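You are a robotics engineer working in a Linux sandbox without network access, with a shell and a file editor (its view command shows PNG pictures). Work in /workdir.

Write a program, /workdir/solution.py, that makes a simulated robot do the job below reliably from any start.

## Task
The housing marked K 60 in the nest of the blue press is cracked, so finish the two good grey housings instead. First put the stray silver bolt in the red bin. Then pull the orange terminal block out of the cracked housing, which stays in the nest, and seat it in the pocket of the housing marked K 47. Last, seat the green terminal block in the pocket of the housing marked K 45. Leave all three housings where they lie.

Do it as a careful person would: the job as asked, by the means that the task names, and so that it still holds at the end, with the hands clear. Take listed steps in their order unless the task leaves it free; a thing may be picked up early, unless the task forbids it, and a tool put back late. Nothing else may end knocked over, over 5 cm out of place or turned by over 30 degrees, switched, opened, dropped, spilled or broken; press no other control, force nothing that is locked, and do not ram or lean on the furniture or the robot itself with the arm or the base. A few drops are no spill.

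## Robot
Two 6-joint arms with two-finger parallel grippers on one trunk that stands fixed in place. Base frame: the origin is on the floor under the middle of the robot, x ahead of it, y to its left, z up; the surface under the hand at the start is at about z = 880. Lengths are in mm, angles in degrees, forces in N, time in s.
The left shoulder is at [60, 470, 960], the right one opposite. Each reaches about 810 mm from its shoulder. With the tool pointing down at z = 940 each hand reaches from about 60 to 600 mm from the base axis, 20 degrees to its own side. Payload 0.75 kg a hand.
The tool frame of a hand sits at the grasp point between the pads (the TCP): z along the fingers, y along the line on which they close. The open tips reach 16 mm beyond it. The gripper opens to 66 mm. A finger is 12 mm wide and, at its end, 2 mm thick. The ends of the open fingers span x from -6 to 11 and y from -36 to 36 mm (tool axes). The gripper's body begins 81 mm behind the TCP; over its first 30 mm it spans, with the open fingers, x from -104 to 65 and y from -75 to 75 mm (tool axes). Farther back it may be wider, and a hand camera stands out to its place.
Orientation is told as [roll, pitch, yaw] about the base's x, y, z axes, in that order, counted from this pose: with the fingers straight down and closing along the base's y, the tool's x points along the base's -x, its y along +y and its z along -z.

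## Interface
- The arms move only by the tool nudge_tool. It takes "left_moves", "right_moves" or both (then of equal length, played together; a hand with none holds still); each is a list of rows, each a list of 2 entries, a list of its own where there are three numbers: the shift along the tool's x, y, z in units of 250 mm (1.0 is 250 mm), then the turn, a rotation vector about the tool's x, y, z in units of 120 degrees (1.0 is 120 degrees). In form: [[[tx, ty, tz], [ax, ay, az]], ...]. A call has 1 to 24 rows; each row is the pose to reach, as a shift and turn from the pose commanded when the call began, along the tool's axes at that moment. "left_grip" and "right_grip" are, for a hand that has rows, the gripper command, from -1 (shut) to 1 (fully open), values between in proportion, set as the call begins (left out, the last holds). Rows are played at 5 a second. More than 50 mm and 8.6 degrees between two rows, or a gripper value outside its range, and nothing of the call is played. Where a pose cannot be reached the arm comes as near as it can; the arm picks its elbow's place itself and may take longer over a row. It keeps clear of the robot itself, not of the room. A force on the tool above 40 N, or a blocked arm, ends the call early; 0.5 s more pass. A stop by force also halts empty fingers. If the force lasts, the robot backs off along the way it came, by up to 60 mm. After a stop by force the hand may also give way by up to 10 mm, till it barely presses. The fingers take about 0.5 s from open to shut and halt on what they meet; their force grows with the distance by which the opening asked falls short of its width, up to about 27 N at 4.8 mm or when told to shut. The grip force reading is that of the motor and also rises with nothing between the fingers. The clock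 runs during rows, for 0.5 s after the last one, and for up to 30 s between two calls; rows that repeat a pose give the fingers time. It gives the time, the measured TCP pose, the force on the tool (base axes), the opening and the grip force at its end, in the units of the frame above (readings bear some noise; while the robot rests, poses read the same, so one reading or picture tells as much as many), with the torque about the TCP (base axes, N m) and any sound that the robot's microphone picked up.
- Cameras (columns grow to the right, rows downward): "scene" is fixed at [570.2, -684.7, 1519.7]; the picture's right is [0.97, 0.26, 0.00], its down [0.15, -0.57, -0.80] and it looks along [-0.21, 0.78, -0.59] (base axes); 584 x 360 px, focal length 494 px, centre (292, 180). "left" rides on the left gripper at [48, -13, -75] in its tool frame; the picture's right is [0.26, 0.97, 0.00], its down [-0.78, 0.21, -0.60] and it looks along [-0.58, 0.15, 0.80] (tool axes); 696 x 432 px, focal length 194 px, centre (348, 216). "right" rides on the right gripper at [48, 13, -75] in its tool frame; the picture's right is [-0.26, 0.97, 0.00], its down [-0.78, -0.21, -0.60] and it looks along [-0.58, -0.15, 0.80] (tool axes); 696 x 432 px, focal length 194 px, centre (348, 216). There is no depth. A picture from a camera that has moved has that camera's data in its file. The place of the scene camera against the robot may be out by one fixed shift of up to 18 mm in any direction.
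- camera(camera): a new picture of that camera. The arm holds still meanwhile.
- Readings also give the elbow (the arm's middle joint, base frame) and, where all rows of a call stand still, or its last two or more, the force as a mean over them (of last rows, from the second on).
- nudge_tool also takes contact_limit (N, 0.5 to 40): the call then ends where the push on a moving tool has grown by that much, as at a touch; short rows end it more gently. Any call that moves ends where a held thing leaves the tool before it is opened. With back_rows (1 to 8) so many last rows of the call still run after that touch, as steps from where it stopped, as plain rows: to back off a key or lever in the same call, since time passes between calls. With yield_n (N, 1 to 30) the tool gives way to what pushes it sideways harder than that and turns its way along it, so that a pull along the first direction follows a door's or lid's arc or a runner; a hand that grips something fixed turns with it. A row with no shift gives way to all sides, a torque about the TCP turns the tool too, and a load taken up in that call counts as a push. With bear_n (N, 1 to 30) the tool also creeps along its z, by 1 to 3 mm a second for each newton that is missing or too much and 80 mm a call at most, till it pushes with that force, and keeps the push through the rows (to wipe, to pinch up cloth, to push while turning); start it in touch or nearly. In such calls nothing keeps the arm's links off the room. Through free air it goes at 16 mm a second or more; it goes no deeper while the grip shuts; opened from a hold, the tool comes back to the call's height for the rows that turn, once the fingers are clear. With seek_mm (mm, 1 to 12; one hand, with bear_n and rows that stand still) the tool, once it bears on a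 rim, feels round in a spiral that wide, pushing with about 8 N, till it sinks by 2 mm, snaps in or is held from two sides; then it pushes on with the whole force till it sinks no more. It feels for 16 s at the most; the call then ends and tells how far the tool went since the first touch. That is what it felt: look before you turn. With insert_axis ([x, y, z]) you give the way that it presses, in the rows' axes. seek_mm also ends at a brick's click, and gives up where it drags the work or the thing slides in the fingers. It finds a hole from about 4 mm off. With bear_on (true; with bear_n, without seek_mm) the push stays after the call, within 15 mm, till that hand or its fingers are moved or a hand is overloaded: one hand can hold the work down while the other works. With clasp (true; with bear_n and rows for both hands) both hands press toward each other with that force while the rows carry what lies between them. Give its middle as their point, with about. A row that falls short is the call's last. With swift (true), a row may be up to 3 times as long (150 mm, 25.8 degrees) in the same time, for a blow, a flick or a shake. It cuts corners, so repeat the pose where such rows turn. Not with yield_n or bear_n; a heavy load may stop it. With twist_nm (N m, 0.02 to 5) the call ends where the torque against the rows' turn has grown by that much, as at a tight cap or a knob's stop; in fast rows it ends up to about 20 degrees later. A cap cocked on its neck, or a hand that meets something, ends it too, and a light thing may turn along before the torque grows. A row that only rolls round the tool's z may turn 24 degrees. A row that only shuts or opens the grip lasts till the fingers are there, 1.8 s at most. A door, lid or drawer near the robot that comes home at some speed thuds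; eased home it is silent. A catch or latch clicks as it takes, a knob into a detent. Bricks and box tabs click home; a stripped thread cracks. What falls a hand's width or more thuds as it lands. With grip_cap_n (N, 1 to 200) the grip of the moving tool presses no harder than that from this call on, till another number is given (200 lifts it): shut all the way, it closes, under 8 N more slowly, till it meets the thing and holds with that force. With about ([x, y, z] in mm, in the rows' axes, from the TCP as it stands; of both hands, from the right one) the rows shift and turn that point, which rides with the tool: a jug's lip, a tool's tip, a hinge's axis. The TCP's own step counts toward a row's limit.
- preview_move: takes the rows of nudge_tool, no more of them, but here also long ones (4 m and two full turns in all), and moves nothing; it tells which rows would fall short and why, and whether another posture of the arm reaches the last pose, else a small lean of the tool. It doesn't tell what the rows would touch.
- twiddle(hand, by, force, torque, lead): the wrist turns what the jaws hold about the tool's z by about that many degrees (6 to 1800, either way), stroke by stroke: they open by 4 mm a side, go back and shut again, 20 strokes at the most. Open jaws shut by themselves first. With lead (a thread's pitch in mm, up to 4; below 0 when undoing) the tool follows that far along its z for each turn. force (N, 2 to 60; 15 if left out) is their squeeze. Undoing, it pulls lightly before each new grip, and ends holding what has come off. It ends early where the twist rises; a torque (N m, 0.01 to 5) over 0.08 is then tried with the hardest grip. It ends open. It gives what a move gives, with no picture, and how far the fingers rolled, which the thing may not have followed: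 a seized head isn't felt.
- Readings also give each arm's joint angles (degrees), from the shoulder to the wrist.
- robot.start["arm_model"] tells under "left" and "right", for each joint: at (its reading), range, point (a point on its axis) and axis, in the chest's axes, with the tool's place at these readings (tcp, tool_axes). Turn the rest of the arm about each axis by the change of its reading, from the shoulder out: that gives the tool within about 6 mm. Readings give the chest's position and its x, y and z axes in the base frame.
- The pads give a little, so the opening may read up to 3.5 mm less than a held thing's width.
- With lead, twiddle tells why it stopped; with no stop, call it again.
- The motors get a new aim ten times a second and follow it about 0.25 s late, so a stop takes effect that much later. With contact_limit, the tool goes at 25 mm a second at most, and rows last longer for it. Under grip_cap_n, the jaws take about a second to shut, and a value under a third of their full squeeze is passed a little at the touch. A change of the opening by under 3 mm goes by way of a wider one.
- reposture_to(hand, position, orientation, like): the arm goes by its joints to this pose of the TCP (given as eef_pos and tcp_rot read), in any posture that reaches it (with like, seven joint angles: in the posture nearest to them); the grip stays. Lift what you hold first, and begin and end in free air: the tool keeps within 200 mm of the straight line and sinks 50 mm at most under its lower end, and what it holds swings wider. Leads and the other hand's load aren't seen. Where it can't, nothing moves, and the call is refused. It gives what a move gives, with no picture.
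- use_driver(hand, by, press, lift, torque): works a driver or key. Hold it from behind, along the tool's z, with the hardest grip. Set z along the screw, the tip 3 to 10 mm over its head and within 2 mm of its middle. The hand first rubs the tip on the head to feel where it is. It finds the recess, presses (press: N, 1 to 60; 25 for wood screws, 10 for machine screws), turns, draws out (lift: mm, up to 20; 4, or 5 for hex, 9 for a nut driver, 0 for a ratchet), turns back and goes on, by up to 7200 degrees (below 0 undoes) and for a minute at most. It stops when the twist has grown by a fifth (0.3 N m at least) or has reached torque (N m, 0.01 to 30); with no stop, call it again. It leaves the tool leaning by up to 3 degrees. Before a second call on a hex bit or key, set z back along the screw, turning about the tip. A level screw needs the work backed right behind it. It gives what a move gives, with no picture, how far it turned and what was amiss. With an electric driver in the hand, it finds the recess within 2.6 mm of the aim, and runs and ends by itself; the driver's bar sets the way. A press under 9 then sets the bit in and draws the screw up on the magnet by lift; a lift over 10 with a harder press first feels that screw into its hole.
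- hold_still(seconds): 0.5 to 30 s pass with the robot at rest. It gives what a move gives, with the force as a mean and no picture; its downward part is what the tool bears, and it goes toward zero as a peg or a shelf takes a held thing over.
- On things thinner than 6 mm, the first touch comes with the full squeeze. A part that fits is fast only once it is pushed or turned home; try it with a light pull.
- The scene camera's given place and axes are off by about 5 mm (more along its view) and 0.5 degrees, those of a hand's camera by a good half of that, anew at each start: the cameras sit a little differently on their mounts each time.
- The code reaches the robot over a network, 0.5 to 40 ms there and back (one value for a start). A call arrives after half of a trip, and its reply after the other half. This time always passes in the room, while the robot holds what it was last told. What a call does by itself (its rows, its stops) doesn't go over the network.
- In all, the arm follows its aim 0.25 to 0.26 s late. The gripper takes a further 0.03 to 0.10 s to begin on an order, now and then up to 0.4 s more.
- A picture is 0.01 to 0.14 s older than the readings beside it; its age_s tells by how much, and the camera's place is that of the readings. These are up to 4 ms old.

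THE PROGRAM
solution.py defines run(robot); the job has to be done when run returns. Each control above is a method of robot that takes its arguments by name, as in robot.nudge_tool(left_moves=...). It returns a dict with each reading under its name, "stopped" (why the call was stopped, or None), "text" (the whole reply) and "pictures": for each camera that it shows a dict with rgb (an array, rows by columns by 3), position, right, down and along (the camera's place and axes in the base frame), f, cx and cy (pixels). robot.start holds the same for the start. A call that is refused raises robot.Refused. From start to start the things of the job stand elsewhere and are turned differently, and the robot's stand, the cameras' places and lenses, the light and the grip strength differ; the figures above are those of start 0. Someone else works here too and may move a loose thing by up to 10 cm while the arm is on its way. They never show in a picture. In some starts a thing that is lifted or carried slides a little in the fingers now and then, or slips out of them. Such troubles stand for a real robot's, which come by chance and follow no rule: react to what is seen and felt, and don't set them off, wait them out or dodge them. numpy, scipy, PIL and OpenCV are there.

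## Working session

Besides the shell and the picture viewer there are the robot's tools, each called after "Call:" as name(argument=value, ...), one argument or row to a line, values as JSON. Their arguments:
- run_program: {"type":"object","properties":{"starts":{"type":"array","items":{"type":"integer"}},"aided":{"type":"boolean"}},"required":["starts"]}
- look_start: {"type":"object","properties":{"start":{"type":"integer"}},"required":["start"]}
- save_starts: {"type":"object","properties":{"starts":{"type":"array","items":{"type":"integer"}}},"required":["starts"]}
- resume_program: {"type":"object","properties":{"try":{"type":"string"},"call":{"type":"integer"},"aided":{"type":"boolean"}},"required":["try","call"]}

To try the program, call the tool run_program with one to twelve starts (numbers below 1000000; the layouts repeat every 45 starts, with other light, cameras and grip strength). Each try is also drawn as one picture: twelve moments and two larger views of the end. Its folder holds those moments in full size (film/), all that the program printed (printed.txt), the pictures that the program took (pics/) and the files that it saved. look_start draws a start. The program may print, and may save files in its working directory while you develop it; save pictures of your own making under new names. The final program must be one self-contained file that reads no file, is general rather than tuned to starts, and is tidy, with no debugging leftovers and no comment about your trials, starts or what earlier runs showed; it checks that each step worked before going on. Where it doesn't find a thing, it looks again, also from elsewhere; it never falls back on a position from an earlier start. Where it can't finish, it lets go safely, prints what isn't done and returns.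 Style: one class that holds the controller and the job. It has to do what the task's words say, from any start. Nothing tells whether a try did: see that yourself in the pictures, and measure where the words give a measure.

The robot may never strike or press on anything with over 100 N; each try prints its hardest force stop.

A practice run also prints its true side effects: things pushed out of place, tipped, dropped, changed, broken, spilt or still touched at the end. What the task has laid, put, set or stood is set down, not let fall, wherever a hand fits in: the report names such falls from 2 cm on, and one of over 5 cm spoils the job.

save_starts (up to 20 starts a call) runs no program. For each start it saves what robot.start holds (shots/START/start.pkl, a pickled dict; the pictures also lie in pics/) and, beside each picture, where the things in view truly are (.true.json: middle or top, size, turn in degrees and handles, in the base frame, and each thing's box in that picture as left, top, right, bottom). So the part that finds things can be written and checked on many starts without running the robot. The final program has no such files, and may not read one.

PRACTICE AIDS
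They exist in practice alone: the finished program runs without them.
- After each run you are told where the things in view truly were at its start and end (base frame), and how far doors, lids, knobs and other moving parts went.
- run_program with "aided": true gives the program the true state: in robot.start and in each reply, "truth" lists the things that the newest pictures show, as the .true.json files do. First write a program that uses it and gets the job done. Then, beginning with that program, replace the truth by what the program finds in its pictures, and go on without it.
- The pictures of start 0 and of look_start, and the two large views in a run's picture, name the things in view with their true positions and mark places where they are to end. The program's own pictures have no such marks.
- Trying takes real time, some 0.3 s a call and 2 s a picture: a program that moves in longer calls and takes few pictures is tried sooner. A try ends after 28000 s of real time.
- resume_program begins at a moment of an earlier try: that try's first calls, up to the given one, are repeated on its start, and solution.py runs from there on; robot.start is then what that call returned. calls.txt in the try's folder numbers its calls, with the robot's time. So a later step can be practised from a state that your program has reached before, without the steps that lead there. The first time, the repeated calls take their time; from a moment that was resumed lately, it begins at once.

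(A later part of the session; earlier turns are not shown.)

Call:
run_program(
  starts=[225,227,229,231,233,237,238,243,246,248,251,254],
  aided=true,
)

```text
start 225: the program ran to its end; ended at 402 s after 285 calls; force stops 0; side effects: none; picture: runs/034_start225/film.png
truly, at the start (base frame, mm): bolt middle [411.0, -170.0, 888.0], turned -155.0 degrees; red reject bin middle [468.0, -52.0, 920.0], turned -94.0 degrees; terminal block middle [658.0, -28.0, 931.0], turned -90.0 degrees; K 47 pocket top [418.0, -209.0, 888.0], turned -90.0 degrees; terminal block middle [621.0, 72.0, 893.0], turned -59.0 degrees; K 45 pocket top [276.0, 158.0, 888.0], turned -3.0 degrees; switch housing middle [299.0, 169.0, 892.0], turned -3.0 degrees; switch housing middle [430.0, -231.0, 892.0], turned -90.0 degrees; press lever middle [679.0, -32.0, 1196.0], turned to -0.0 degrees (shut 0.0, open 70.0); press ram middle [684.0, -77.0, 1074.0], slid to -0.0 (shut -1.0, open 52.0)
truly, at the end (base frame, mm): bolt middle [477.0, -19.0, 893.0], turned -113.0 degrees; red reject bin middle [469.0, -56.0, 920.0], turned -95.0 degrees; terminal block middle [418.0, -208.0, 901.0], turned -90.0 degrees; K 47 pocket top [419.0, -209.0, 888.0], turned -90.0 degrees; terminal block middle [276.0, 158.0, 901.0], turned -3.0 degrees; K 45 pocket top [276.0, 158.0, 888.0], turned -3.0 degrees; test fixture clamp middle [638.0, -513.0, 1064.0], turned to 0.0 degrees (shut 90.0, open 0.0); test fixture clamp spindle middle [638.0, -498.0, 1044.0], slid to 0.0 (shut 0.0, open 8.0); switch housing middle [431.0, -231.0, 892.0], turned -90.0 degrees; switch housing middle [299.0, 169.0, 892.0], turned -3.0 degrees; test fixture tilting table middle [693.0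, -487.0, 1010.0], turned to 0.0 degrees (shut 0.0, open 65.0)
truly, parts that move: press lever turns from 0 (shut) to 70 (open) degrees: -0 at the start, -0 to -0 on the way, -0 at the end; press ram slides from -1 (shut) to 52 (open) mm: -0 at the start, -0 to -0 on the way, -0 at the end; test fixture clamp turns from 90 (shut) to 0 (open) degrees: 0 at the start, 0 to 0 on the way, 0 at the end; test fixture tilting table turns from 0 (shut) to 65 (open) degrees: 0 at the start, 0 to 0 on the way, 0 at the end; marking die slides from 0 (shut) to 11 (open) mm: -0 at the start, -0 to -0 on the way, -0 at the end; test fixture clamp spindle slides from 0 (shut) to 8 (open) mm: 0 at the start, 0 to 0 on the way, 0 at the end
Setback: orange: slipped out of the fingers
Setback: orange: slipped out of the fingers
The job is done.

start 227: the program ran to its end; ended at 254 s after 188 calls; force stops 0; side effects: none; picture: runs/034_start227/film.png
truly, at the start (base frame, mm): bolt middle [424.0, -160.0, 899.0], turned -118.0 degrees; red reject bin middle [430.0, -11.0, 920.0], turned -84.0 degrees; terminal block middle [658.0, -28.0, 931.0], turned -90.0 degrees; K 47 pocket top [418.0, -209.0, 888.0], turned -90.0 degrees; terminal block middle [652.0, 161.0, 893.0], turned -23.0 degrees; K 45 pocket top [453.0, 299.0, 888.0], turned -169.0 degrees; switch housing middle [430.0, -231.0, 892.0], turned -90.0 degrees; switch housing middle [434.0, 283.0, 892.0], turned -169.0 degrees; press lever middle [679.0, -32.0, 1196.0], turned to -0.0 degrees (shut 0.0, open 70.0); press ram middle [684.0, -77.0, 1074.0], slid to -0.0 (shut -1.0, open 52.0)
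truly, at the end (base frame, mm): bolt middle [436.0, -27.0, 892.0], turned -82.0 degrees; red reject bin middle [431.0, -11.0, 920.0], turned -85.0 degrees; terminal block middle [418.0, -209.0, 901.0], turned -90.0 degrees; K 47 pocket top [418.0, -209.0, 888.0], turned -90.0 degrees; terminal block middle [453.0, 299.0, 901.0], turned -169.0 degrees; K 45 pocket top [453.0, 299.0, 888.0], turned -169.0 degrees; switch housing middle [434.0, 283.0, 892.0], turned -169.0 degrees; test fixture clamp middle [638.0, -513.0, 1064.0], turned to 0.0 degrees (shut 90.0, open 0.0); test fixture clamp spindle middle [638.0, -498.0, 1044.0], slid to 0.0 (shut 0.0, open 8.0); switch housing middle [430.0, -231.0, 892.0], turned -90.0 degrees; test fixture tilting table middle [693.0, -487.0, 1010.0], turned to 0.0 degrees (shut 0.0, open 65.0)
truly, parts that move: press lever turns from 0 (shut) to 70 (open) degrees: -0 at the start, -0 to -0 on the way, -0 at the end; press ram slides from -1 (shut) to 52 (open) mm: -0 at the start, -0 to -0 on the way, -0 at the end; test fixture clamp turns from 90 (shut) to 0 (open) degrees: 0 at the start, 0 to 0 on the way, 0 at the end; test fixture tilting table turns from 0 (shut) to 65 (open) degrees: 0 at the start, 0 to 0 on the way, 0 at the end; marking die slides from 0 (shut) to 11 (open) mm: -0 at the start, -0 to -0 on the way, -0 at the end; test fixture clamp spindle slides from 0 (shut) to 8 (open) mm: 0 at the start, 0 to 0 on the way, 0 at the end
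Setback: green: not where it was
The job is done.

start 229: the program ran to its end; ended at 258 s after 183 calls; force stops 0; side effects: none; picture: runs/034_start229/film.png
truly, at the start (base frame, mm): bolt middle [424.0, -160.0, 899.0], turned -118.0 degrees; red reject bin middle [450.0, 2.0, 920.0], turned 90.0 degrees; terminal block middle [658.0, -28.0, 931.0], turned -90.0 degrees; K 47 pocket top [418.0, -209.0, 888.0], turned -90.0 degrees; terminal block middle [588.0, 98.0, 893.0], turned -172.0 degrees; K 45 pocket top [282.0, 237.0, 888.0], turned -63.0 degrees; switch housing middle [303.0, 223.0, 892.0], turned -63.0 degrees; switch housing middle [430.0, -231.0, 892.0], turned -90.0 degrees; press lever middle [679.0, -32.0, 1196.0], turned to -0.0 degrees (shut 0.0, open 70.0); press ram middle [684.0, -77.0, 1074.0], slid to -0.0 (shut -1.0, open 52.0)
truly, at the end (base frame, mm): bolt middle [463.0, 9.0, 892.0], turned -119.0 degrees; red reject bin middle [450.0, 3.0, 920.0], turned 89.0 degrees; terminal block middle [419.0, -209.0, 901.0], turned -90.0 degrees; K 47 pocket top [418.0, -209.0, 888.0], turned -90.0 degrees; terminal block middle [283.0, 238.0, 901.0], turned -64.0 degrees; K 45 pocket top [283.0, 237.0, 888.0], turned -64.0 degrees; test fixture clamp middle [638.0, -513.0, 1064.0], turned to 0.0 degrees (shut 90.0, open 0.0); switch housing middle [303.0, 223.0, 892.0], turned -64.0 degrees; switch housing middle [430.0, -231.0, 892.0], turned -90.0 degrees; test fixture tilting table middle [693.0, -487.0, 1010.0], turned to 0.0 degrees (shut 0.0, open 65.0)
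truly, parts that move: press lever turns from 0 (shut) to 70 (open) degrees: -0 at the start, -0 to -0 on the way, -0 at the end; press ram slides from -1 (shut) to 52 (open) mm: -0 at the start, -0 to -0 on the way, -0 at the end; test fixture clamp turns from 90 (shut) to 0 (open) degrees: 0 at the start, 0 to 0 on the way, 0 at the end; test fixture tilting table turns from 0 (shut) to 65 (open) degrees: 0 at the start, 0 to 0 on the way, 0 at the end; marking die slides from 0 (shut) to 11 (open) mm: -0 at the start, -0 to -0 on the way, -0 at the end
The job is done.

start 231: the program ran to its end; ended at 319 s after 220 calls; force stops 0; side effects: none; picture: runs/034_start231/film.png
truly, at the start (base frame, mm): bolt middle [402.0, -166.0, 889.0], turned -155.0 degrees; red reject bin middle [397.0, -45.0, 920.0], turned 81.0 degrees; terminal block middle [658.0, -28.0, 931.0], turned -90.0 degrees; K 47 pocket top [418.0, -209.0, 888.0], turned -90.0 degrees; terminal block middle [635.0, 207.0, 893.0], turned -159.0 degrees; K 45 pocket top [519.0, 144.0, 888.0], turned 85.0 degrees; switch housing middle [430.0, -231.0, 892.0], turned -90.0 degrees; switch housing middle [509.0, 167.0, 892.0], turned 85.0 degrees; press lever middle [679.0, -32.0, 1196.0], turned to -0.0 degrees (shut 0.0, open 70.0); press ram middle [684.0, -77.0, 1074.0], slid to -0.0 (shut -1.0, open 52.0)
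truly, at the end (base frame, mm): bolt middle [391.0, -37.0, 893.0], turned -160.0 degrees; red reject bin middle [395.0, -46.0, 920.0], turned 81.0 degrees; terminal block middle [423.0, -209.0, 901.0], turned -90.0 degrees; K 47 pocket top [422.0, -210.0, 888.0], turned -91.0 degrees; terminal block middle [520.0, 145.0, 901.0], turned 85.0 degrees; K 45 pocket top [519.0, 144.0, 888.0], turned 85.0 degrees; test fixture clamp middle [638.0, -513.0, 1064.0], turned to 0.0 degrees (shut 90.0, open 0.0); test fixture clamp spindle middle [638.0, -498.0, 1044.0], slid to 0.0 (shut 0.0, open 8.0); switch housing middle [434.0, -232.0, 892.0], turned -91.0 degrees; test fixture tilting table middle [693.0, -487.0, 1010.0], turned to 0.0 degrees (shut 0.0, open 65.0); switch housing middle [509.0, 167.0, 892.0], turned 85.0 degrees
truly, parts that move: press lever turns from 0 (shut) to 70 (open) degrees: -0 at the start, -0 to -0 on the way, -0 at the end; press ram slides from -1 (shut) to 52 (open) mm: -0 at the start, -0 to -0 on the way, -0 at the end; test fixture tilting table turns from 0 (shut) to 65 (open) degrees: 0 at the start, 0 to 0 on the way, 0 at the end; marking die slides from 0 (shut) to 11 (open) mm: -0 at the start, -0 to -0 on the way, -0 at the end; test fixture clamp spindle slides from 0 (shut) to 8 (open) mm: 0 at the start, 0 to 0 on the way, 0 at the end; test fixture clamp turns from 90 (shut) to 0 (open) degrees: 0 at the start, 0 to 0 on the way, 0 at the end
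Setback: bolt: no settled plan for a grip
The job is done.

start 233: the program ran to its end; ended at 209 s after 160 calls; force stops 0; side effects: none; picture: runs/034_start233/film.png
truly, at the start (base frame, mm): bolt middle [424.0, -210.0, 899.0], turned -118.0 degrees; red reject bin middle [355.0, -64.0, 920.0], turned 144.0 degrees; terminal block middle [658.0, -78.0, 931.0], turned -90.0 degrees; K 47 pocket top [418.0, -259.0, 888.0], turned -90.0 degrees; terminal block middle [524.0, 159.0, 893.0], turned 9.0 degrees; K 45 pocket top [375.0, 171.0, 888.0], turned -55.0 degrees; switch housing middle [397.0, 160.0, 892.0], turned -55.0 degrees; switch housing middle [430.0, -281.0, 892.0], turned -90.0 degrees; press ram middle [684.0, -127.0, 1074.0], slid to -0.0 (shut -1.0, open 52.0); press lever middle [679.0, -82.0, 1196.0], turned to -0.0 degrees (shut 0.0, open 70.0); cracked housing middle [670.0, -100.0, 922.0], turned -90.0 degrees
truly, at the end (base frame, mm): bolt middle [345.0, -80.0, 892.0], turned -124.0 degrees; red reject bin middle [355.0, -64.0, 920.0], turned 144.0 degrees; terminal block middle [421.0, -256.0, 901.0], turned -91.0 degrees; K 47 pocket top [420.0, -257.0, 888.0], turned -90.0 degrees; terminal block middle [375.0, 171.0, 901.0], turned -56.0 degrees; K 45 pocket top [375.0, 171.0, 888.0], turned -55.0 degrees; switch housing middle [432.0, -279.0, 892.0], turned -90.0 degrees; test fixture clamp middle [638.0, -563.0, 1064.0], turned to 0.0 degrees (shut 90.0, open 0.0); test fixture tilting table middle [693.0, -537.0, 1010.0], turned to 0.0 degrees (shut 0.0, open 65.0); switch housing middle [397.0, 160.0, 892.0], turned -55.0 degrees
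truly, parts that move: press ram slides from -1 (shut) to 52 (open) mm: -0 at the start, -0 to -0 on the way, -0 at the end; press lever turns from 0 (shut) to 70 (open) degrees: -0 at the start, -0 to -0 on the way, -0 at the end; test fixture clamp turns from 90 (shut) to 0 (open) degrees: 0 at the start, 0 to 0 on the way, 0 at the end; test fixture tilting table turns from 0 (shut) to 65 (open) degrees: 0 at the start, 0 to 0 on the way, 0 at the end; marking die slides from 0 (shut) to 11 (open) mm: -0 at the start, -0 to -0 on the way, -0 at the end; test fixture clamp pad slides from 0 (shut) to 3 (open) mm: -0 at the start, -0 to -0 on the way, -0 at the end
The job is done.

start 237: the program ran to its end; ended at 345 s after 226 calls; force stops 0; side effects: none; picture: runs/034_start237/film.png
truly, at the start (base frame, mm): bolt middle [424.0, -160.0, 899.0], turned -117.0 degrees; red reject bin middle [448.0, -36.0, 920.0], turned 158.0 degrees; terminal block middle [658.0, -28.0, 931.0], turned -90.0 degrees; K 47 pocket top [418.0, -209.0, 888.0], turned -90.0 degrees; terminal block middle [634.0, 288.0, 893.0], turned -175.0 degrees; K 45 pocket top [453.0, 233.0, 888.0], turned 171.0 degrees; switch housing middle [429.0, 224.0, 892.0], turned 171.0 degrees; switch housing middle [430.0, -231.0, 892.0], turned -90.0 degrees; press lever middle [679.0, -32.0, 1196.0], turned to -0.0 degrees (shut 0.0, open 70.0); press ram middle [684.0, -77.0, 1074.0], slid to -0.0 (shut -1.0, open 52.0)
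truly, at the end (base frame, mm): bolt middle [460.0, -19.0, 892.0], turned -140.0 degrees; red reject bin middle [449.0, -35.0, 920.0], turned 158.0 degrees; terminal block middle [418.0, -208.0, 901.0], turned -90.0 degrees; K 47 pocket top [418.0, -209.0, 888.0], turned -90.0 degrees; terminal block middle [453.0, 234.0, 901.0], turned 172.0 degrees; K 45 pocket top [453.0, 233.0, 888.0], turned 172.0 degrees; test fixture clamp middle [638.0, -513.0, 1064.0], turned to 0.0 degrees (shut 90.0, open 0.0); switch housing middle [430.0, -231.0, 892.0], turned -90.0 degrees; switch housing middle [429.0, 225.0, 892.0], turned 172.0 degrees; test fixture tilting table middle [693.0, -487.0, 1010.0], turned to 0.0 degrees (shut 0.0, open 65.0)
truly, parts that move: press lever turns from 0 (shut) to 70 (open) degrees: -0 at the start, -0 to -0 on the way, -0 at the end; press ram slides from -1 (shut) to 52 (open) mm: -0 at the start, -0 to -0 on the way, -0 at the end; test fixture clamp turns from 90 (shut) to 0 (open) degrees: 0 at the start, 0 to 0 on the way, 0 at the end; test fixture tilting table turns from 0 (shut) to 65 (open) degrees: 0 at the start, 0 to 0 on the way, 0 at the end; marking die slides from 0 (shut) to 11 (open) mm: -0 at the start, -0 to -0 on the way, -0 at the end; test fixture clamp spindle slides from 0 (shut) to 8 (open) mm: 0 at the start, 0 to 0 on the way, 0 at the end
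The job is done.

start 238: the program ran to its end; ended at 228 s after 168 calls; force stops 0; side effects: none; picture: runs/034_start238/film.png
truly, at the start (base frame, mm): bolt middle [424.0, -260.0, 899.0], turned -118.0 degrees; red reject bin middle [351.0, -98.0, 920.0], turned -89.0 degrees; terminal block middle [658.0, -128.0, 931.0], turned -90.0 degrees; K 47 pocket top [418.0, -309.0, 888.0], turned -90.0 degrees; terminal block middle [480.0, 17.0, 893.0], turned 77.0 degrees; K 45 pocket top [308.0, 100.0, 888.0], turned -39.0 degrees; switch housing middle [430.0, -331.0, 892.0], turned -90.0 degrees; switch housing middle [333.0, 95.0, 892.0], turned -39.0 degrees; press lever middle [679.0, -132.0, 1196.0], turned to -0.0 degrees (shut 0.0, open 70.0); press ram middle [684.0, -177.0, 1074.0], slid to -0.0 (shut -1.0, open 52.0); cracked housing middle [670.0, -150.0, 922.0], turned -90.0 degrees
truly, at the end (base frame, mm): bolt middle [347.0, -108.0, 892.0], turned -113.0 degrees; red reject bin middle [351.0, -98.0, 920.0], turned -89.0 degrees; terminal block middle [421.0, -308.0, 901.0], turned -89.0 degrees; K 47 pocket top [420.0, -309.0, 888.0], turned -90.0 degrees; terminal block middle [306.0, 101.0, 901.0], turned -40.0 degrees; K 45 pocket top [306.0, 101.0, 888.0], turned -40.0 degrees; switch housing middle [433.0, -331.0, 892.0], turned -90.0 degrees; test fixture clamp middle [638.0, -613.0, 1064.0], turned to 0.0 degrees (shut 90.0, open 0.0); test fixture tilting table middle [693.0, -587.0, 1010.0], turned to 0.0 degrees (shut 0.0, open 65.0); switch housing middle [330.0, 97.0, 892.0], turned -40.0 degrees
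truly, parts that move: press lever turns from 0 (shut) to 70 (open) degrees: -0 at the start, -0 to -0 on the way, -0 at the end; press ram slides from -1 (shut) to 52 (open) mm: -0 at the start, -0 to -0 on the way, -0 at the end; test fixture clamp turns from 90 (shut) to 0 (open) degrees: 0 at the start, 0 to 0 on the way, 0 at the end; test fixture tilting table turns from 0 (shut) to 65 (open) degrees: 0 at the start, 0 to 0 on the way, 0 at the end; marking die slides from 0 (shut) to 11 (open) mm: -0 at the start, -0 to -0 on the way, -0 at the end
The job is done.

start 243: the program ran to its end; ended at 313 s after 240 calls; force stops 0; side effects: none; picture: runs/034_start243/film.png
truly, at the start (base frame, mm): bolt middle [424.0, -160.0, 899.0], turned -118.0 degrees; red reject bin middle [436.0, 79.0, 920.0], turned 18.0 degrees; terminal block middle [658.0, -28.0, 931.0], turned -90.0 degrees; K 47 pocket top [418.0, -209.0, 888.0], turned -90.0 degrees; terminal block middle [624.0, 118.0, 893.0], turned 61.0 degrees; K 45 pocket top [386.0, 303.0, 888.0], turned -145.0 degrees; switch housing middle [375.0, 281.0, 892.0], turned -145.0 degrees; switch housing middle [430.0, -231.0, 892.0], turned -90.0 degrees; press lever middle [679.0, -32.0, 1196.0], turned to -0.0 degrees (shut 0.0, open 70.0); press ram middle [684.0, -77.0, 1074.0], slid to -0.0 (shut -1.0, open 52.0)
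truly, at the end (base frame, mm): bolt middle [447.0, 41.0, 893.0], turned 16.0 degrees; red reject bin middle [433.0, 78.0, 920.0], turned 19.0 degrees; terminal block middle [418.0, -209.0, 901.0], turned -89.0 degrees; K 47 pocket top [418.0, -210.0, 888.0], turned -89.0 degrees; terminal block middle [388.0, 306.0, 901.0], turned -147.0 degrees; K 45 pocket top [387.0, 306.0, 888.0], turned -146.0 degrees; switch housing middle [376.0, 283.0, 892.0], turned -146.0 degrees; test fixture clamp middle [638.0, -513.0, 1064.0], turned to 0.0 degrees (shut 90.0, open 0.0); test fixture clamp spindle middle [638.0, -498.0, 1044.0], slid to 0.0 (shut 0.0, open 8.0); switch housing middle [431.0, -232.0, 892.0], turned -89.0 degrees; test fixture tilting table middle [693.0, -487.0, 1010.0], turned to 0.0 degrees (shut 0.0, open 65.0)
truly, parts that move: press lever turns from 0 (shut) to 70 (open) degrees: -0 at the start, -0 to -0 on the way, -0 at the end; press ram slides from -1 (shut) to 52 (open) mm: -0 at the start, -0 to -0 on the way, -0 at the end; test fixture tilting table turns from 0 (shut) to 65 (open) degrees: 0 at the start, 0 to 0 on the way, 0 at the end; marking die slides from 0 (shut) to 11 (open) mm: -0 at the start, -0 to -0 on the way, -0 at the end; test fixture clamp spindle slides from 0 (shut) to 8 (open) mm: 0 at the start, 0 to 0 on the way, 0 at the end; test fixture clamp turns from 90 (shut) to 0 (open) degrees: 0 at the start, 0 to 0 on the way, 0 at the end
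Setback: bolt: slipped out of the fingers
The job is done.

start 246: the program ran to its end; ended at 307 s after 236 calls; force stops 0; side effects: none; picture: runs/034_start246/film.png
truly, at the start (base frame, mm): bolt middle [421.0, -171.0, 904.0], turned -102.0 degrees; red reject bin middle [431.0, -47.0, 920.0], turned 171.0 degrees; terminal block middle [658.0, -28.0, 931.0], turned -90.0 degrees; K 47 pocket top [418.0, -209.0, 888.0], turned -90.0 degrees; terminal block middle [533.0, 127.0, 893.0], turned 17.0 degrees; K 45 pocket top [512.0, 253.0, 888.0], turned 41.0 degrees; switch housing middle [430.0, -231.0, 892.0], turned -90.0 degrees; switch housing middle [521.0, 277.0, 892.0], turned 41.0 degrees; press lever middle [679.0, -32.0, 1196.0], turned to -0.0 degrees (shut 0.0, open 70.0); press ram middle [684.0, -77.0, 1074.0], slid to -0.0 (shut -1.0, open 52.0)
truly, at the end (base frame, mm): bolt middle [427.0, -36.0, 891.0], turned -110.0 degrees; red reject bin middle [430.0, -49.0, 920.0], turned 171.0 degrees; terminal block middle [422.0, -205.0, 901.0], turned -90.0 degrees; K 47 pocket top [421.0, -206.0, 888.0], turned -90.0 degrees; terminal block middle [514.0, 254.0, 901.0], turned 41.0 degrees; K 45 pocket top [514.0, 254.0, 888.0], turned 41.0 degrees; test fixture clamp middle [638.0, -513.0, 1064.0], turned to 0.0 degrees (shut 90.0, open 0.0); switch housing middle [433.0, -228.0, 892.0], turned -90.0 degrees; switch housing middle [523.0, 278.0, 892.0], turned 41.0 degrees; test fixture tilting table middle [693.0, -487.0, 1010.0], turned to 0.0 degrees (shut 0.0, open 65.0)
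truly, parts that move: press lever turns from 0 (shut) to 70 (open) degrees: -0 at the start, -0 to -0 on the way, -0 at the end; press ram slides from -1 (shut) to 52 (open) mm: -0 at the start, -0 to -0 on the way, -0 at the end; test fixture tilting table turns from 0 (shut) to 65 (open) degrees: 0 at the start, 0 to 0 on the way, 0 at the end; marking die slides from 0 (shut) to 11 (open) mm: -0 at the start, -0 to -0 on the way, -0 at the end; test fixture clamp spindle slides from 0 (shut) to 8 (open) mm: 0 at the start, 0 to 0 on the way, 0 at the end; test fixture clamp turns from 90 (shut) to 0 (open) degrees: 0 at the start, 0 to 0 on the way, 0 at the end
Setback: orange: slipped out of the fingers
Setback: green: not where it was
The job is done.

start 248: the program ran to its end; ended at 256 s after 199 calls; force stops 0; side effects: none; picture: runs/034_start248/film.png
truly, at the start (base frame, mm): bolt middle [424.0, -160.0, 899.0], turned -118.0 degrees; red reject bin middle [453.0, -29.0, 920.0], turned -113.0 degrees; terminal block middle [658.0, -28.0, 931.0], turned -90.0 degrees; K 47 pocket top [418.0, -209.0, 888.0], turned -90.0 degrees; terminal block middle [482.0, 142.0, 893.0], turned 49.0 degrees; K 45 pocket top [339.0, 272.0, 888.0], turned -82.0 degrees; switch housing middle [354.0, 252.0, 892.0], turned -82.0 degrees; switch housing middle [430.0, -231.0, 892.0], turned -90.0 degrees; press lever middle [679.0, -32.0, 1196.0], turned to -0.0 degrees (shut 0.0, open 70.0); press ram middle [684.0, -77.0, 1074.0], slid to -0.0 (shut -1.0, open 52.0)
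truly, at the end (base frame, mm): bolt middle [409.0, 21.0, 892.0], turned -142.0 degrees; red reject bin middle [417.0, 28.0, 920.0], turned -113.0 degrees; terminal block middle [419.0, -207.0, 901.0], turned -90.0 degrees; K 47 pocket top [419.0, -208.0, 888.0], turned -90.0 degrees; terminal block middle [339.0, 273.0, 901.0], turned -82.0 degrees; K 45 pocket top [339.0, 273.0, 888.0], turned -82.0 degrees; switch housing middle [354.0, 253.0, 892.0], turned -82.0 degrees; test fixture clamp middle [638.0, -513.0, 1064.0], turned to 0.0 degrees (shut 90.0, open 0.0); switch housing middle [431.0, -230.0, 892.0], turned -90.0 degrees; test fixture tilting table middle [693.0, -487.0, 1010.0], turned to 0.0 degrees (shut 0.0, open 65.0)
truly, parts that move: press lever turns from 0 (shut) to 70 (open) degrees: -0 at the start, -0 to -0 on the way, -0 at the end; press ram slides from -1 (shut) to 52 (open) mm: -0 at the start, -0 to -0 on the way, -0 at the end; test fixture tilting table turns from 0 (shut) to 65 (open) degrees: 0 at the start, 0 to 0 on the way, 0 at the end; marking die slides from 0 (shut) to 11 (open) mm: -0 at the start, -0 to -0 on the way, -0 at the end; test fixture clamp turns from 90 (shut) to 0 (open) degrees: 0 at the start, 0 to 0 on the way, 0 at the end
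The job is done.

start 251: the program ran to its end; ended at 251 s after 182 calls; force stops 0; side effects: none; picture: runs/034_start251/film.png
truly, at the start (base frame, mm): bolt middle [425.0, -264.0, 901.0], turned -105.0 degrees; red reject bin middle [408.0, -141.0, 920.0], turned -83.0 degrees; terminal block middle [658.0, -128.0, 931.0], turned -90.0 degrees; K 47 pocket top [418.0, -309.0, 888.0], turned -90.0 degrees; terminal block middle [463.0, 164.0, 893.0], turned -179.0 degrees; K 45 pocket top [302.0, 110.0, 888.0], turned -45.0 degrees; switch housing middle [326.0, 103.0, 892.0], turned -45.0 degrees; switch housing middle [430.0, -331.0, 892.0], turned -90.0 degrees; press lever middle [679.0, -132.0, 1196.0], turned to -0.0 degrees (shut 0.0, open 70.0); press ram middle [684.0, -177.0, 1074.0], slid to -0.0 (shut -1.0, open 52.0)
truly, at the end (base frame, mm): bolt middle [413.0, -153.0, 892.0], turned -113.0 degrees; red reject bin middle [415.0, -142.0, 920.0], turned -83.0 degrees; terminal block middle [420.0, -310.0, 901.0], turned -90.0 degrees; K 47 pocket top [419.0, -309.0, 888.0], turned -90.0 degrees; terminal block middle [304.0, 109.0, 901.0], turned -44.0 degrees; K 45 pocket top [304.0, 107.0, 888.0], turned -44.0 degrees; switch housing middle [431.0, -331.0, 892.0], turned -90.0 degrees; test fixture clamp middle [638.0, -613.0, 1064.0], turned to 0.0 degrees (shut 90.0, open 0.0); test fixture tilting table middle [693.0, -587.0, 1010.0], turned to 0.0 degrees (shut 0.0, open 65.0); switch housing middle [328.0, 101.0, 892.0], turned -44.0 degrees
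truly, parts that move: press lever turns from 0 (shut) to 70 (open) degrees: -0 at the start, -0 to -0 on the way, -0 at the end; press ram slides from -1 (shut) to 52 (open) mm: -0 at the start, -0 to -0 on the way, -0 at the end; test fixture tilting table turns from 0 (shut) to 65 (open) degrees: 0 at the start, 0 to 0 on the way, 0 at the end; test fixture clamp turns from 90 (shut) to 0 (open) degrees: 0 at the start, 0 to 0 on the way, 0 at the end; marking die slides from 0 (shut) to 11 (open) mm: -0 at the start, -0 to -0 on the way, -0 at the end
Setback: green: not where it was
The job is done.

start 254: the program ran to its end; ended at 205 s after 144 calls; force stops 0; side effects: none; picture: runs/034_start254/film.png
truly, at the start (base frame, mm): bolt middle [424.0, -160.0, 899.0], turned -118.0 degrees; red reject bin middle [358.0, -4.0, 920.0], turned -164.0 degrees; terminal block middle [658.0, -28.0, 931.0], turned -90.0 degrees; K 47 pocket top [418.0, -209.0, 888.0], turned -90.0 degrees; terminal block middle [561.0, 124.0, 893.0], turned 92.0 degrees; K 45 pocket top [433.0, 198.0, 888.0], turned -40.0 degrees; switch housing middle [430.0, -231.0, 892.0], turned -90.0 degrees; switch housing middle [458.0, 193.0, 892.0], turned -40.0 degrees; press lever middle [679.0, -32.0, 1196.0], turned to -0.0 degrees (shut 0.0, open 70.0); press ram middle [684.0, -77.0, 1074.0], slid to -0.0 (shut -1.0, open 52.0)
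truly, at the end (base frame, mm): bolt middle [360.0, -10.0, 892.0], turned -128.0 degrees; red reject bin middle [358.0, -4.0, 920.0], turned -164.0 degrees; terminal block middle [420.0, -209.0, 901.0], turned -90.0 degrees; K 47 pocket top [419.0, -209.0, 888.0], turned -90.0 degrees; terminal block middle [433.0, 199.0, 901.0], turned -41.0 degrees; K 45 pocket top [433.0, 199.0, 888.0], turned -41.0 degrees; test fixture clamp middle [638.0, -513.0, 1064.0], turned to 0.0 degrees (shut 90.0, open 0.0); switch housing middle [431.0, -231.0, 892.0], turned -90.0 degrees; switch housing middle [458.0, 193.0, 892.0], turned -41.0 degrees; test fixture tilting table middle [693.0, -487.0, 1010.0], turned to 0.0 degrees (shut 0.0, open 65.0)
truly, parts that move: press lever turns from 0 (shut) to 70 (open) degrees: -0 at the start, -0 to -0 on the way, -0 at the end; press ram slides from -1 (shut) to 52 (open) mm: -0 at the start, -0 to -0 on the way, -0 at the end; test fixture tilting table turns from 0 (shut) to 65 (open) degrees: 0 at the start, 0 to 0 on the way, 0 at the end; marking die slides from 0 (shut) to 11 (open) mm: -0 at the start, -0 to -0 on the way, -0 at the end; test fixture clamp turns from 90 (shut) to 0 (open) degrees: 0 at the start, 0 to 0 on the way, 0 at the end
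The job is done.
```

```bash
cd /workdir/dev; cp job.py job_v7.py; ./sm 034_start248; ./sm 034_start231; ./sm 034_start225
```

```text
 1 TRUE bolt [ 424 -160 899 -118 64]
 1 TRUE terminal block [482 142 893 49 0]
 1 TRUE switch housing [ 430 -231 892 -90 0]
 18 > pick bolt (bolt) t=41
 20 TRUE red reject bin [ 417 28 920 -112 0]
 46 TRUE bolt [ 409 21 892 -142 60]
 46 > pull_orange t=78
 49 > pick orange (orange,K 60) t=82
 51 > slide_bin [-43.5 11.6 0. ] t=87
 51 > pick bin () t=87
 71 TRUE bolt [ 367 32 892 -142 60]
 71 TRUE red reject bin [ 376 40 920 -113 0]
 86 > set_down [ 60. -470.1 960. ] t=123
 95 TRUE terminal block [ 320 -127 893 -106 0]
 95 > pick orange (orange) t=142
111 > insert K 47 t=156
141 TRUE terminal block [ 419 -207 901 -90 0]
141 > slide_bin [ 42.4 -11.3 0. ] t=180
141 > pick bin () t=180
162 > pick green (green) t=209
178 > insert K 45 t=227
197 TRUE terminal block [339 273 901 -82 0]
199 cpu 20 
 1 TRUE bolt [ 402 -166 889 -155 0]
 1 TRUE terminal block [ 635 207 893 -159 0]
 1 TRUE switch housing [509 167 892 85 0]
 18 > pick bolt (bolt) t=44
 18 > slide_bin [-84.9 84.9 0. ] t=44
 18 > pick bin () t=44
 34 TRUE bolt [ 400 -170 889 -160 0]
 34 TRUE red reject bin [313 37 920 81 0]
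 34 > slide_bin [22.5 39. 0. ] t=64
 34 > pick bin () t=64
 48 TRUE red reject bin [337 75 920 81 0]
 56 XX pick bolt: no settled plan for a grip
 66 > pick bolt (bolt) t=120
 90 TRUE bolt [ 332 85 893 -160 0]
 90 > pull_orange t=154
 94 > pick orange (orange,K 60) t=164
111 > set_down [ 60.1 -469.9 959.9] t=182
120 TRUE terminal block [ 362 -107 893 -94 0]
120 > pick orange (orange) t=201
134 > insert K 47 t=216
144 TRUE switch housing [ 433 -233 892 -91 0]
156 TRUE terminal block [ 423 -209 901 -90 0]
156 > slide_bin [ 61.3 -121.7 0. ] t=235
156 > pick bin () t=235
174 TRUE bolt [ 391 -37 893 -160 0]
178 > pick green (green) t=268
196 > insert K 45 t=287
219 TRUE terminal block [520 145 901 85 0]
220 cpu 26 
 1 TRUE bolt [ 411 -170 888 -155 60]
 1 TRUE terminal block [621 72 893 -59 0]
 1 TRUE switch housing [ 430 -231 892 -90 0]
 18 > pick bolt (bolt) t=43
 18 > slide_bin [ 0. 120. 0.] t=43
 18 > pick bin () t=43
 38 TRUE red reject bin [467 65 920 -94 0]
 65 TRUE bolt [ 476 103 893 -113 0]
 65 > pull_orange t=120
 68 > pick orange (orange,K 60) t=123
 68 > slide_bin [ 0. 120. 0.] t=123
 68 > pick bin () t=123
 87 TRUE bolt [ 477 221 893 -114 0]
 87 TRUE red reject bin [468 184 920 -96 0]
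104 > set_down [ 60. -470. 960.1] t=175
105 !! nudge_tool ['stopped in row 11 (right hand): the held thing left the tool; the comm
106 XX travel orange: slipped out of the fingers
109 TRUE terminal block [508 -49 893 -34 90]
109 > pick orange (orange) t=185
127 > set_down [ 60. -470. 960.1] t=201
128 !! nudge_tool ['stopped in row 14 (right hand): the held thing left the tool; the comm
129 XX travel orange: slipped out of the fingers
133 TRUE terminal block [ 375 -63 893 -118 90]
135 > pick orange (orange) t=217
153 > set_down [ 60. -470. 960.1] t=234
161 TRUE terminal block [ 349 -101 893 -133 0]
161 > pick orange (orange) t=251
173 > insert K 47 t=262
195 TRUE terminal block [ 418 -208 901 -90 0]
195 > slide_bin [ -0.8 -240.1 0. ] t=281
195 > pick bin () t=281
218 TRUE bolt [ 477 -19 893 -113 0]
218 TRUE red reject bin [469 -56 920 -95 0]
222 > pick green (green) t=320
241 > set_down [ 60. 470. 960.1] t=342
251 TRUE terminal block [446 218 893 -76 0]
251 > pick green (green) t=363
265 > insert K 45 t=377
283 TRUE terminal block [276 158 901 -3 0]
285 cpu 28 
```

```bash
cd /workdir/dev; sed -n 1,178p p1.py
```

```text
"""Finish two switch housings: bolt into the bin, orange block into K 47, green block into K 45.

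Poses are 4 x 4 matrices, lengths are in mm and angles in degrees. The arms' own readings are
only good to a centimetre, so every grasp and insertion is steered by the hand's camera, which
fits edge models of the parts to its pictures.
"""
from contextlib import suppress
from functools import lru_cache
from itertools import product
from types import SimpleNamespace

import cv2
import numpy as np
from scipy.optimize import minimize
from scipy.spatial.transform import Rotation

HANDS = ("left", "right")
BENCH = 880.0
UP = np.array([0.0, 0.0, 1.0])


# ---------------------------------------------------------------------------------- geometry

def spin(vector):
    """The rotation matrix for a rotation vector, or for each of a stack."""
    matrices = Rotation.from_rotvec(np.reshape(vector, (-1, 3)), degrees=True).as_matrix()
    return matrices.reshape(np.shape(vector) + (3,))


def turn_of(matrix):
    return Rotation.from_matrix(matrix).as_rotvec(degrees=True)


def pose(place=(0, 0, 0), axes=np.eye(3)):
    """A pose, or a stack of poses where a stack of places or of axes is given."""
    result = np.zeros(np.broadcast_shapes(np.shape(place)[:-1], np.shape(axes)[:-2]) + (4, 4))
    result[..., :3, :3], result[..., :3, 3], result[..., 3, 3] = axes, place, 1
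    return result


def level(x, y, z, yaw=0.0):
    """The pose of a thing that lies flat."""
    return pose((x, y, z), spin((0, 0, yaw)))


def inverse(frame):
    return np.linalg.inv(frame)


def apply(frame, points):
    """Points moved by a pose, or by each of a stack of poses."""
    place = frame[:3, 3] if frame.ndim == 2 else frame[..., None, :3, 3]
    return np.asarray(points, float) @ np.swapaxes(frame[..., :3, :3], -1, -2) + place


def shifted(frame, by):
    return pose(by) @ frame


def raised(frame, by):
    return shifted(frame, by * UP)


def nudged(frame, twist):
    """The frame shifted by twist[:3] and turned about its own origin by twist[3:]."""
    return pose(frame[..., :3, 3] + twist[..., :3], spin(twist[..., 3:]) @ frame[..., :3, :3])


def twist_between(start, end):
    return np.r_[end[:3, 3] - start[:3, 3], turn_of(end[:3, :3] @ start[:3, :3].T)]


def gap_between(start, end):
    """Distance and angle between two poses."""
    twist = twist_between(start, end)
    return np.linalg.norm(twist[:3]), np.linalg.norm(twist[3:])


def level_gap(start, end):
    return np.linalg.norm((end - start)[:2, 3])


def line_between(start, end, step, turn=8.0):
    """Poses from just after start up to end, at most step mm and turn degrees apart."""
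    distance, angle = gap_between(start, end)
    count = max(1, int(np.ceil(max(distance / step, angle / turn))))
    return nudged(start, np.outer(np.arange(1, count + 1) / count, twist_between(start, end)))


def yaw_of(frame):
    return np.degrees(np.arctan2(frame[1, 0], frame[0, 0]))


def angle_between(a, b):
    return np.degrees(np.arctan2(np.linalg.norm(np.cross(a, b)), np.dot(a, b)))


def squared(frame, direction):
    """The frame turned so that its nearest axis lies along a direction."""
    axis = max([*frame[:3, :3].T, *-frame[:3, :3].T], key=lambda axis: axis @ direction)
    turn = unit(np.cross(axis, direction)) * angle_between(axis, direction)
    return nudged(frame, np.r_[0, 0, 0, turn])


def unit(vectors):
    vectors = np.asarray(vectors, float)
    return vectors / np.maximum(np.linalg.norm(vectors, axis=-1, keepdims=True), 1e-9)


def combinations(*choices):
    """All ways to take one of each list of choices, as one array for each list."""
    return np.array(list(product(*choices)), float).T


def corners(low, high):
    return np.array(list(product(*zip(low, high))), float)


def solids_at(frame, boxes):
    """The corners of each of some boxes, which are given by two corners in a frame."""
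    return [apply(frame, corners(*box)) for box in boxes]


# ------------------------------------------------------------------------ shapes of the parts
#
# Housing: origin in the middle of the pocket's rim, x toward the label, y along the cable channel.
# Block: origin in its middle, z toward the screws; it fits when its axes are the housing's.
# Bolt: origin in the middle of its thread, x along it.
# Bin: origin in the middle of its underside.
# Press, test fixture and bench: in the frame of the housing that lies in the press's nest.

RIM_HEIGHT, NEST_RIM_HEIGHT, POCKET_DEPTH, LABEL_HEIGHT = 20.0, 50.0, 12.0, 4.3
POCKET = [(-19.5, 14.5), (-19.5, -14.5), (19.5, -14.5), (19.5, 7.93), (12.93, 14.5)]
HOUSING_OUTLINE = [(-32, 51), (-32, -12), (-17, -27), (76, -27), (76, 51)]
HOUSING_HOLES = [(-25.85, 17.0), (-25.85, -3.0), (12.0, -20.8)]
HOUSING_BODY = [((x, y, -20), (77, 52, 0)) for x, y in ((-32, -14), (-26, -21), (-19, -28))]
HOUSING_BOXES = HOUSING_BODY + [((24, -24, 0), (74, 48, 4.3)), ((-16, 32, 0), (16, 42, 4))]
LETTER_K = [[(33.65, 5.9), (33.65, -5.4)], [(36.0, 0.1), (41.3, 5.9)], [(36.9, 0.5), (41.7, -5.4)]]
DIGITS = {"4": [[(54.45, 5.9), (54.45, -5.4)], [(48.3, -2.3), (56.7, -2.3)],
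                [(49.0, -1.7), (54.0, 5.9)]],
          "5": [[(65, 5.1), (59.5, 5.1), (59.2, 0.5), (62, 1.5), (64.5, 0), (65, -2), (64, -4.2),
                 (61.7, -4.9), (59.3, -4), (58.6, -2.8)]],
          "7": [[(58.3, 5.1), (65, 5.1), (62.3, 0), (61, -5.4)]]}

BLOCK_HALF = np.array([18.5, 13.3, 12.9])
BLOCK_OUTLINE = [(-18.5, -13.25), (18.5, -13.25), (18.5, 7.05), (12.2, 13.35), (-18.5, 13.35)]
BLOCK_CORNERS = np.array([(x, y, z) for x, y in BLOCK_OUTLINE for z in (-12.9, 12.9)])
TERMINALS = (-12, -4, 4, 12)
SEATED = level(0, 0, BLOCK_HALF[2] - POCKET_DEPTH)
RESTING_AXES = spin([(0, 0, 0), (90, 0, 0), (-90, 0, 0), (0, 90, 0), (0, -90, 0), (180, 0, 0)])

BOLT_LENGTH = 58.0
BOLT_BOX = ((-30, -7, -7), (30, 7, 7))
BIN_HEIGHT, BIN_FLOOR = 80.0, 3.0
BIN_BOX = ((-95, -95, 0), (95, 95, 80))
BIN_SHADOW = ((-95, -95, -999), (95, 95, 999))
BIN_BOXES = [((-95, -95, 0), (-91, 95, 80)), ((91, -95, 0), (95, 95, 80)),
             ((-95, -95, 0), (95, -91, 80)), ((-95, 91, 0), (95, 95, 80)),
             ((-95, -95, 0), (95, 95, 3))]

PRESS_BLUE = [((-60, -56, -50), (108, 182, -28)), ((20, 2, 122), (78, 162, 198))]
PRESS_BOXES = PRESS_BLUE + [
    ((-45, -40, -28), (89, 64, -12)),      # nest
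    ((35, 12, 50), (63, 40, 240)),         # ram
    ((27, 110, -28), (71, 154, 220)),      # column
    ((-8, 30, 150), (20, 72, 240)),        # lever's hub
    ((-10, -26, 240), (18, 42, 380)),      # lever
    ((205, -60, -50), (600, 160, -36)),    # test fixture's plate
    ((225, -42, -36), (600, 160, 150))]    # test fixture
BENCH_TOP = ((-363, -428, -50), (900, 400, -30))
BENCH_SHADOW = ((-363, -428, -999), (900, 400, 999))

NEST = "K 60"
HOUSINGS = ("K 47", "K 45")
SOLIDS = {"bin": BIN_BOXES, "bolt": [BOLT_BOX], "press": PRESS_BOXES,
          **dict.fromkeys((NEST, *HOUSINGS), HOUSING_BOXES),
          **dict.fromkeys(("orange", "green"), [(-BLOCK_HALF, BLOCK_HALF)])}
```

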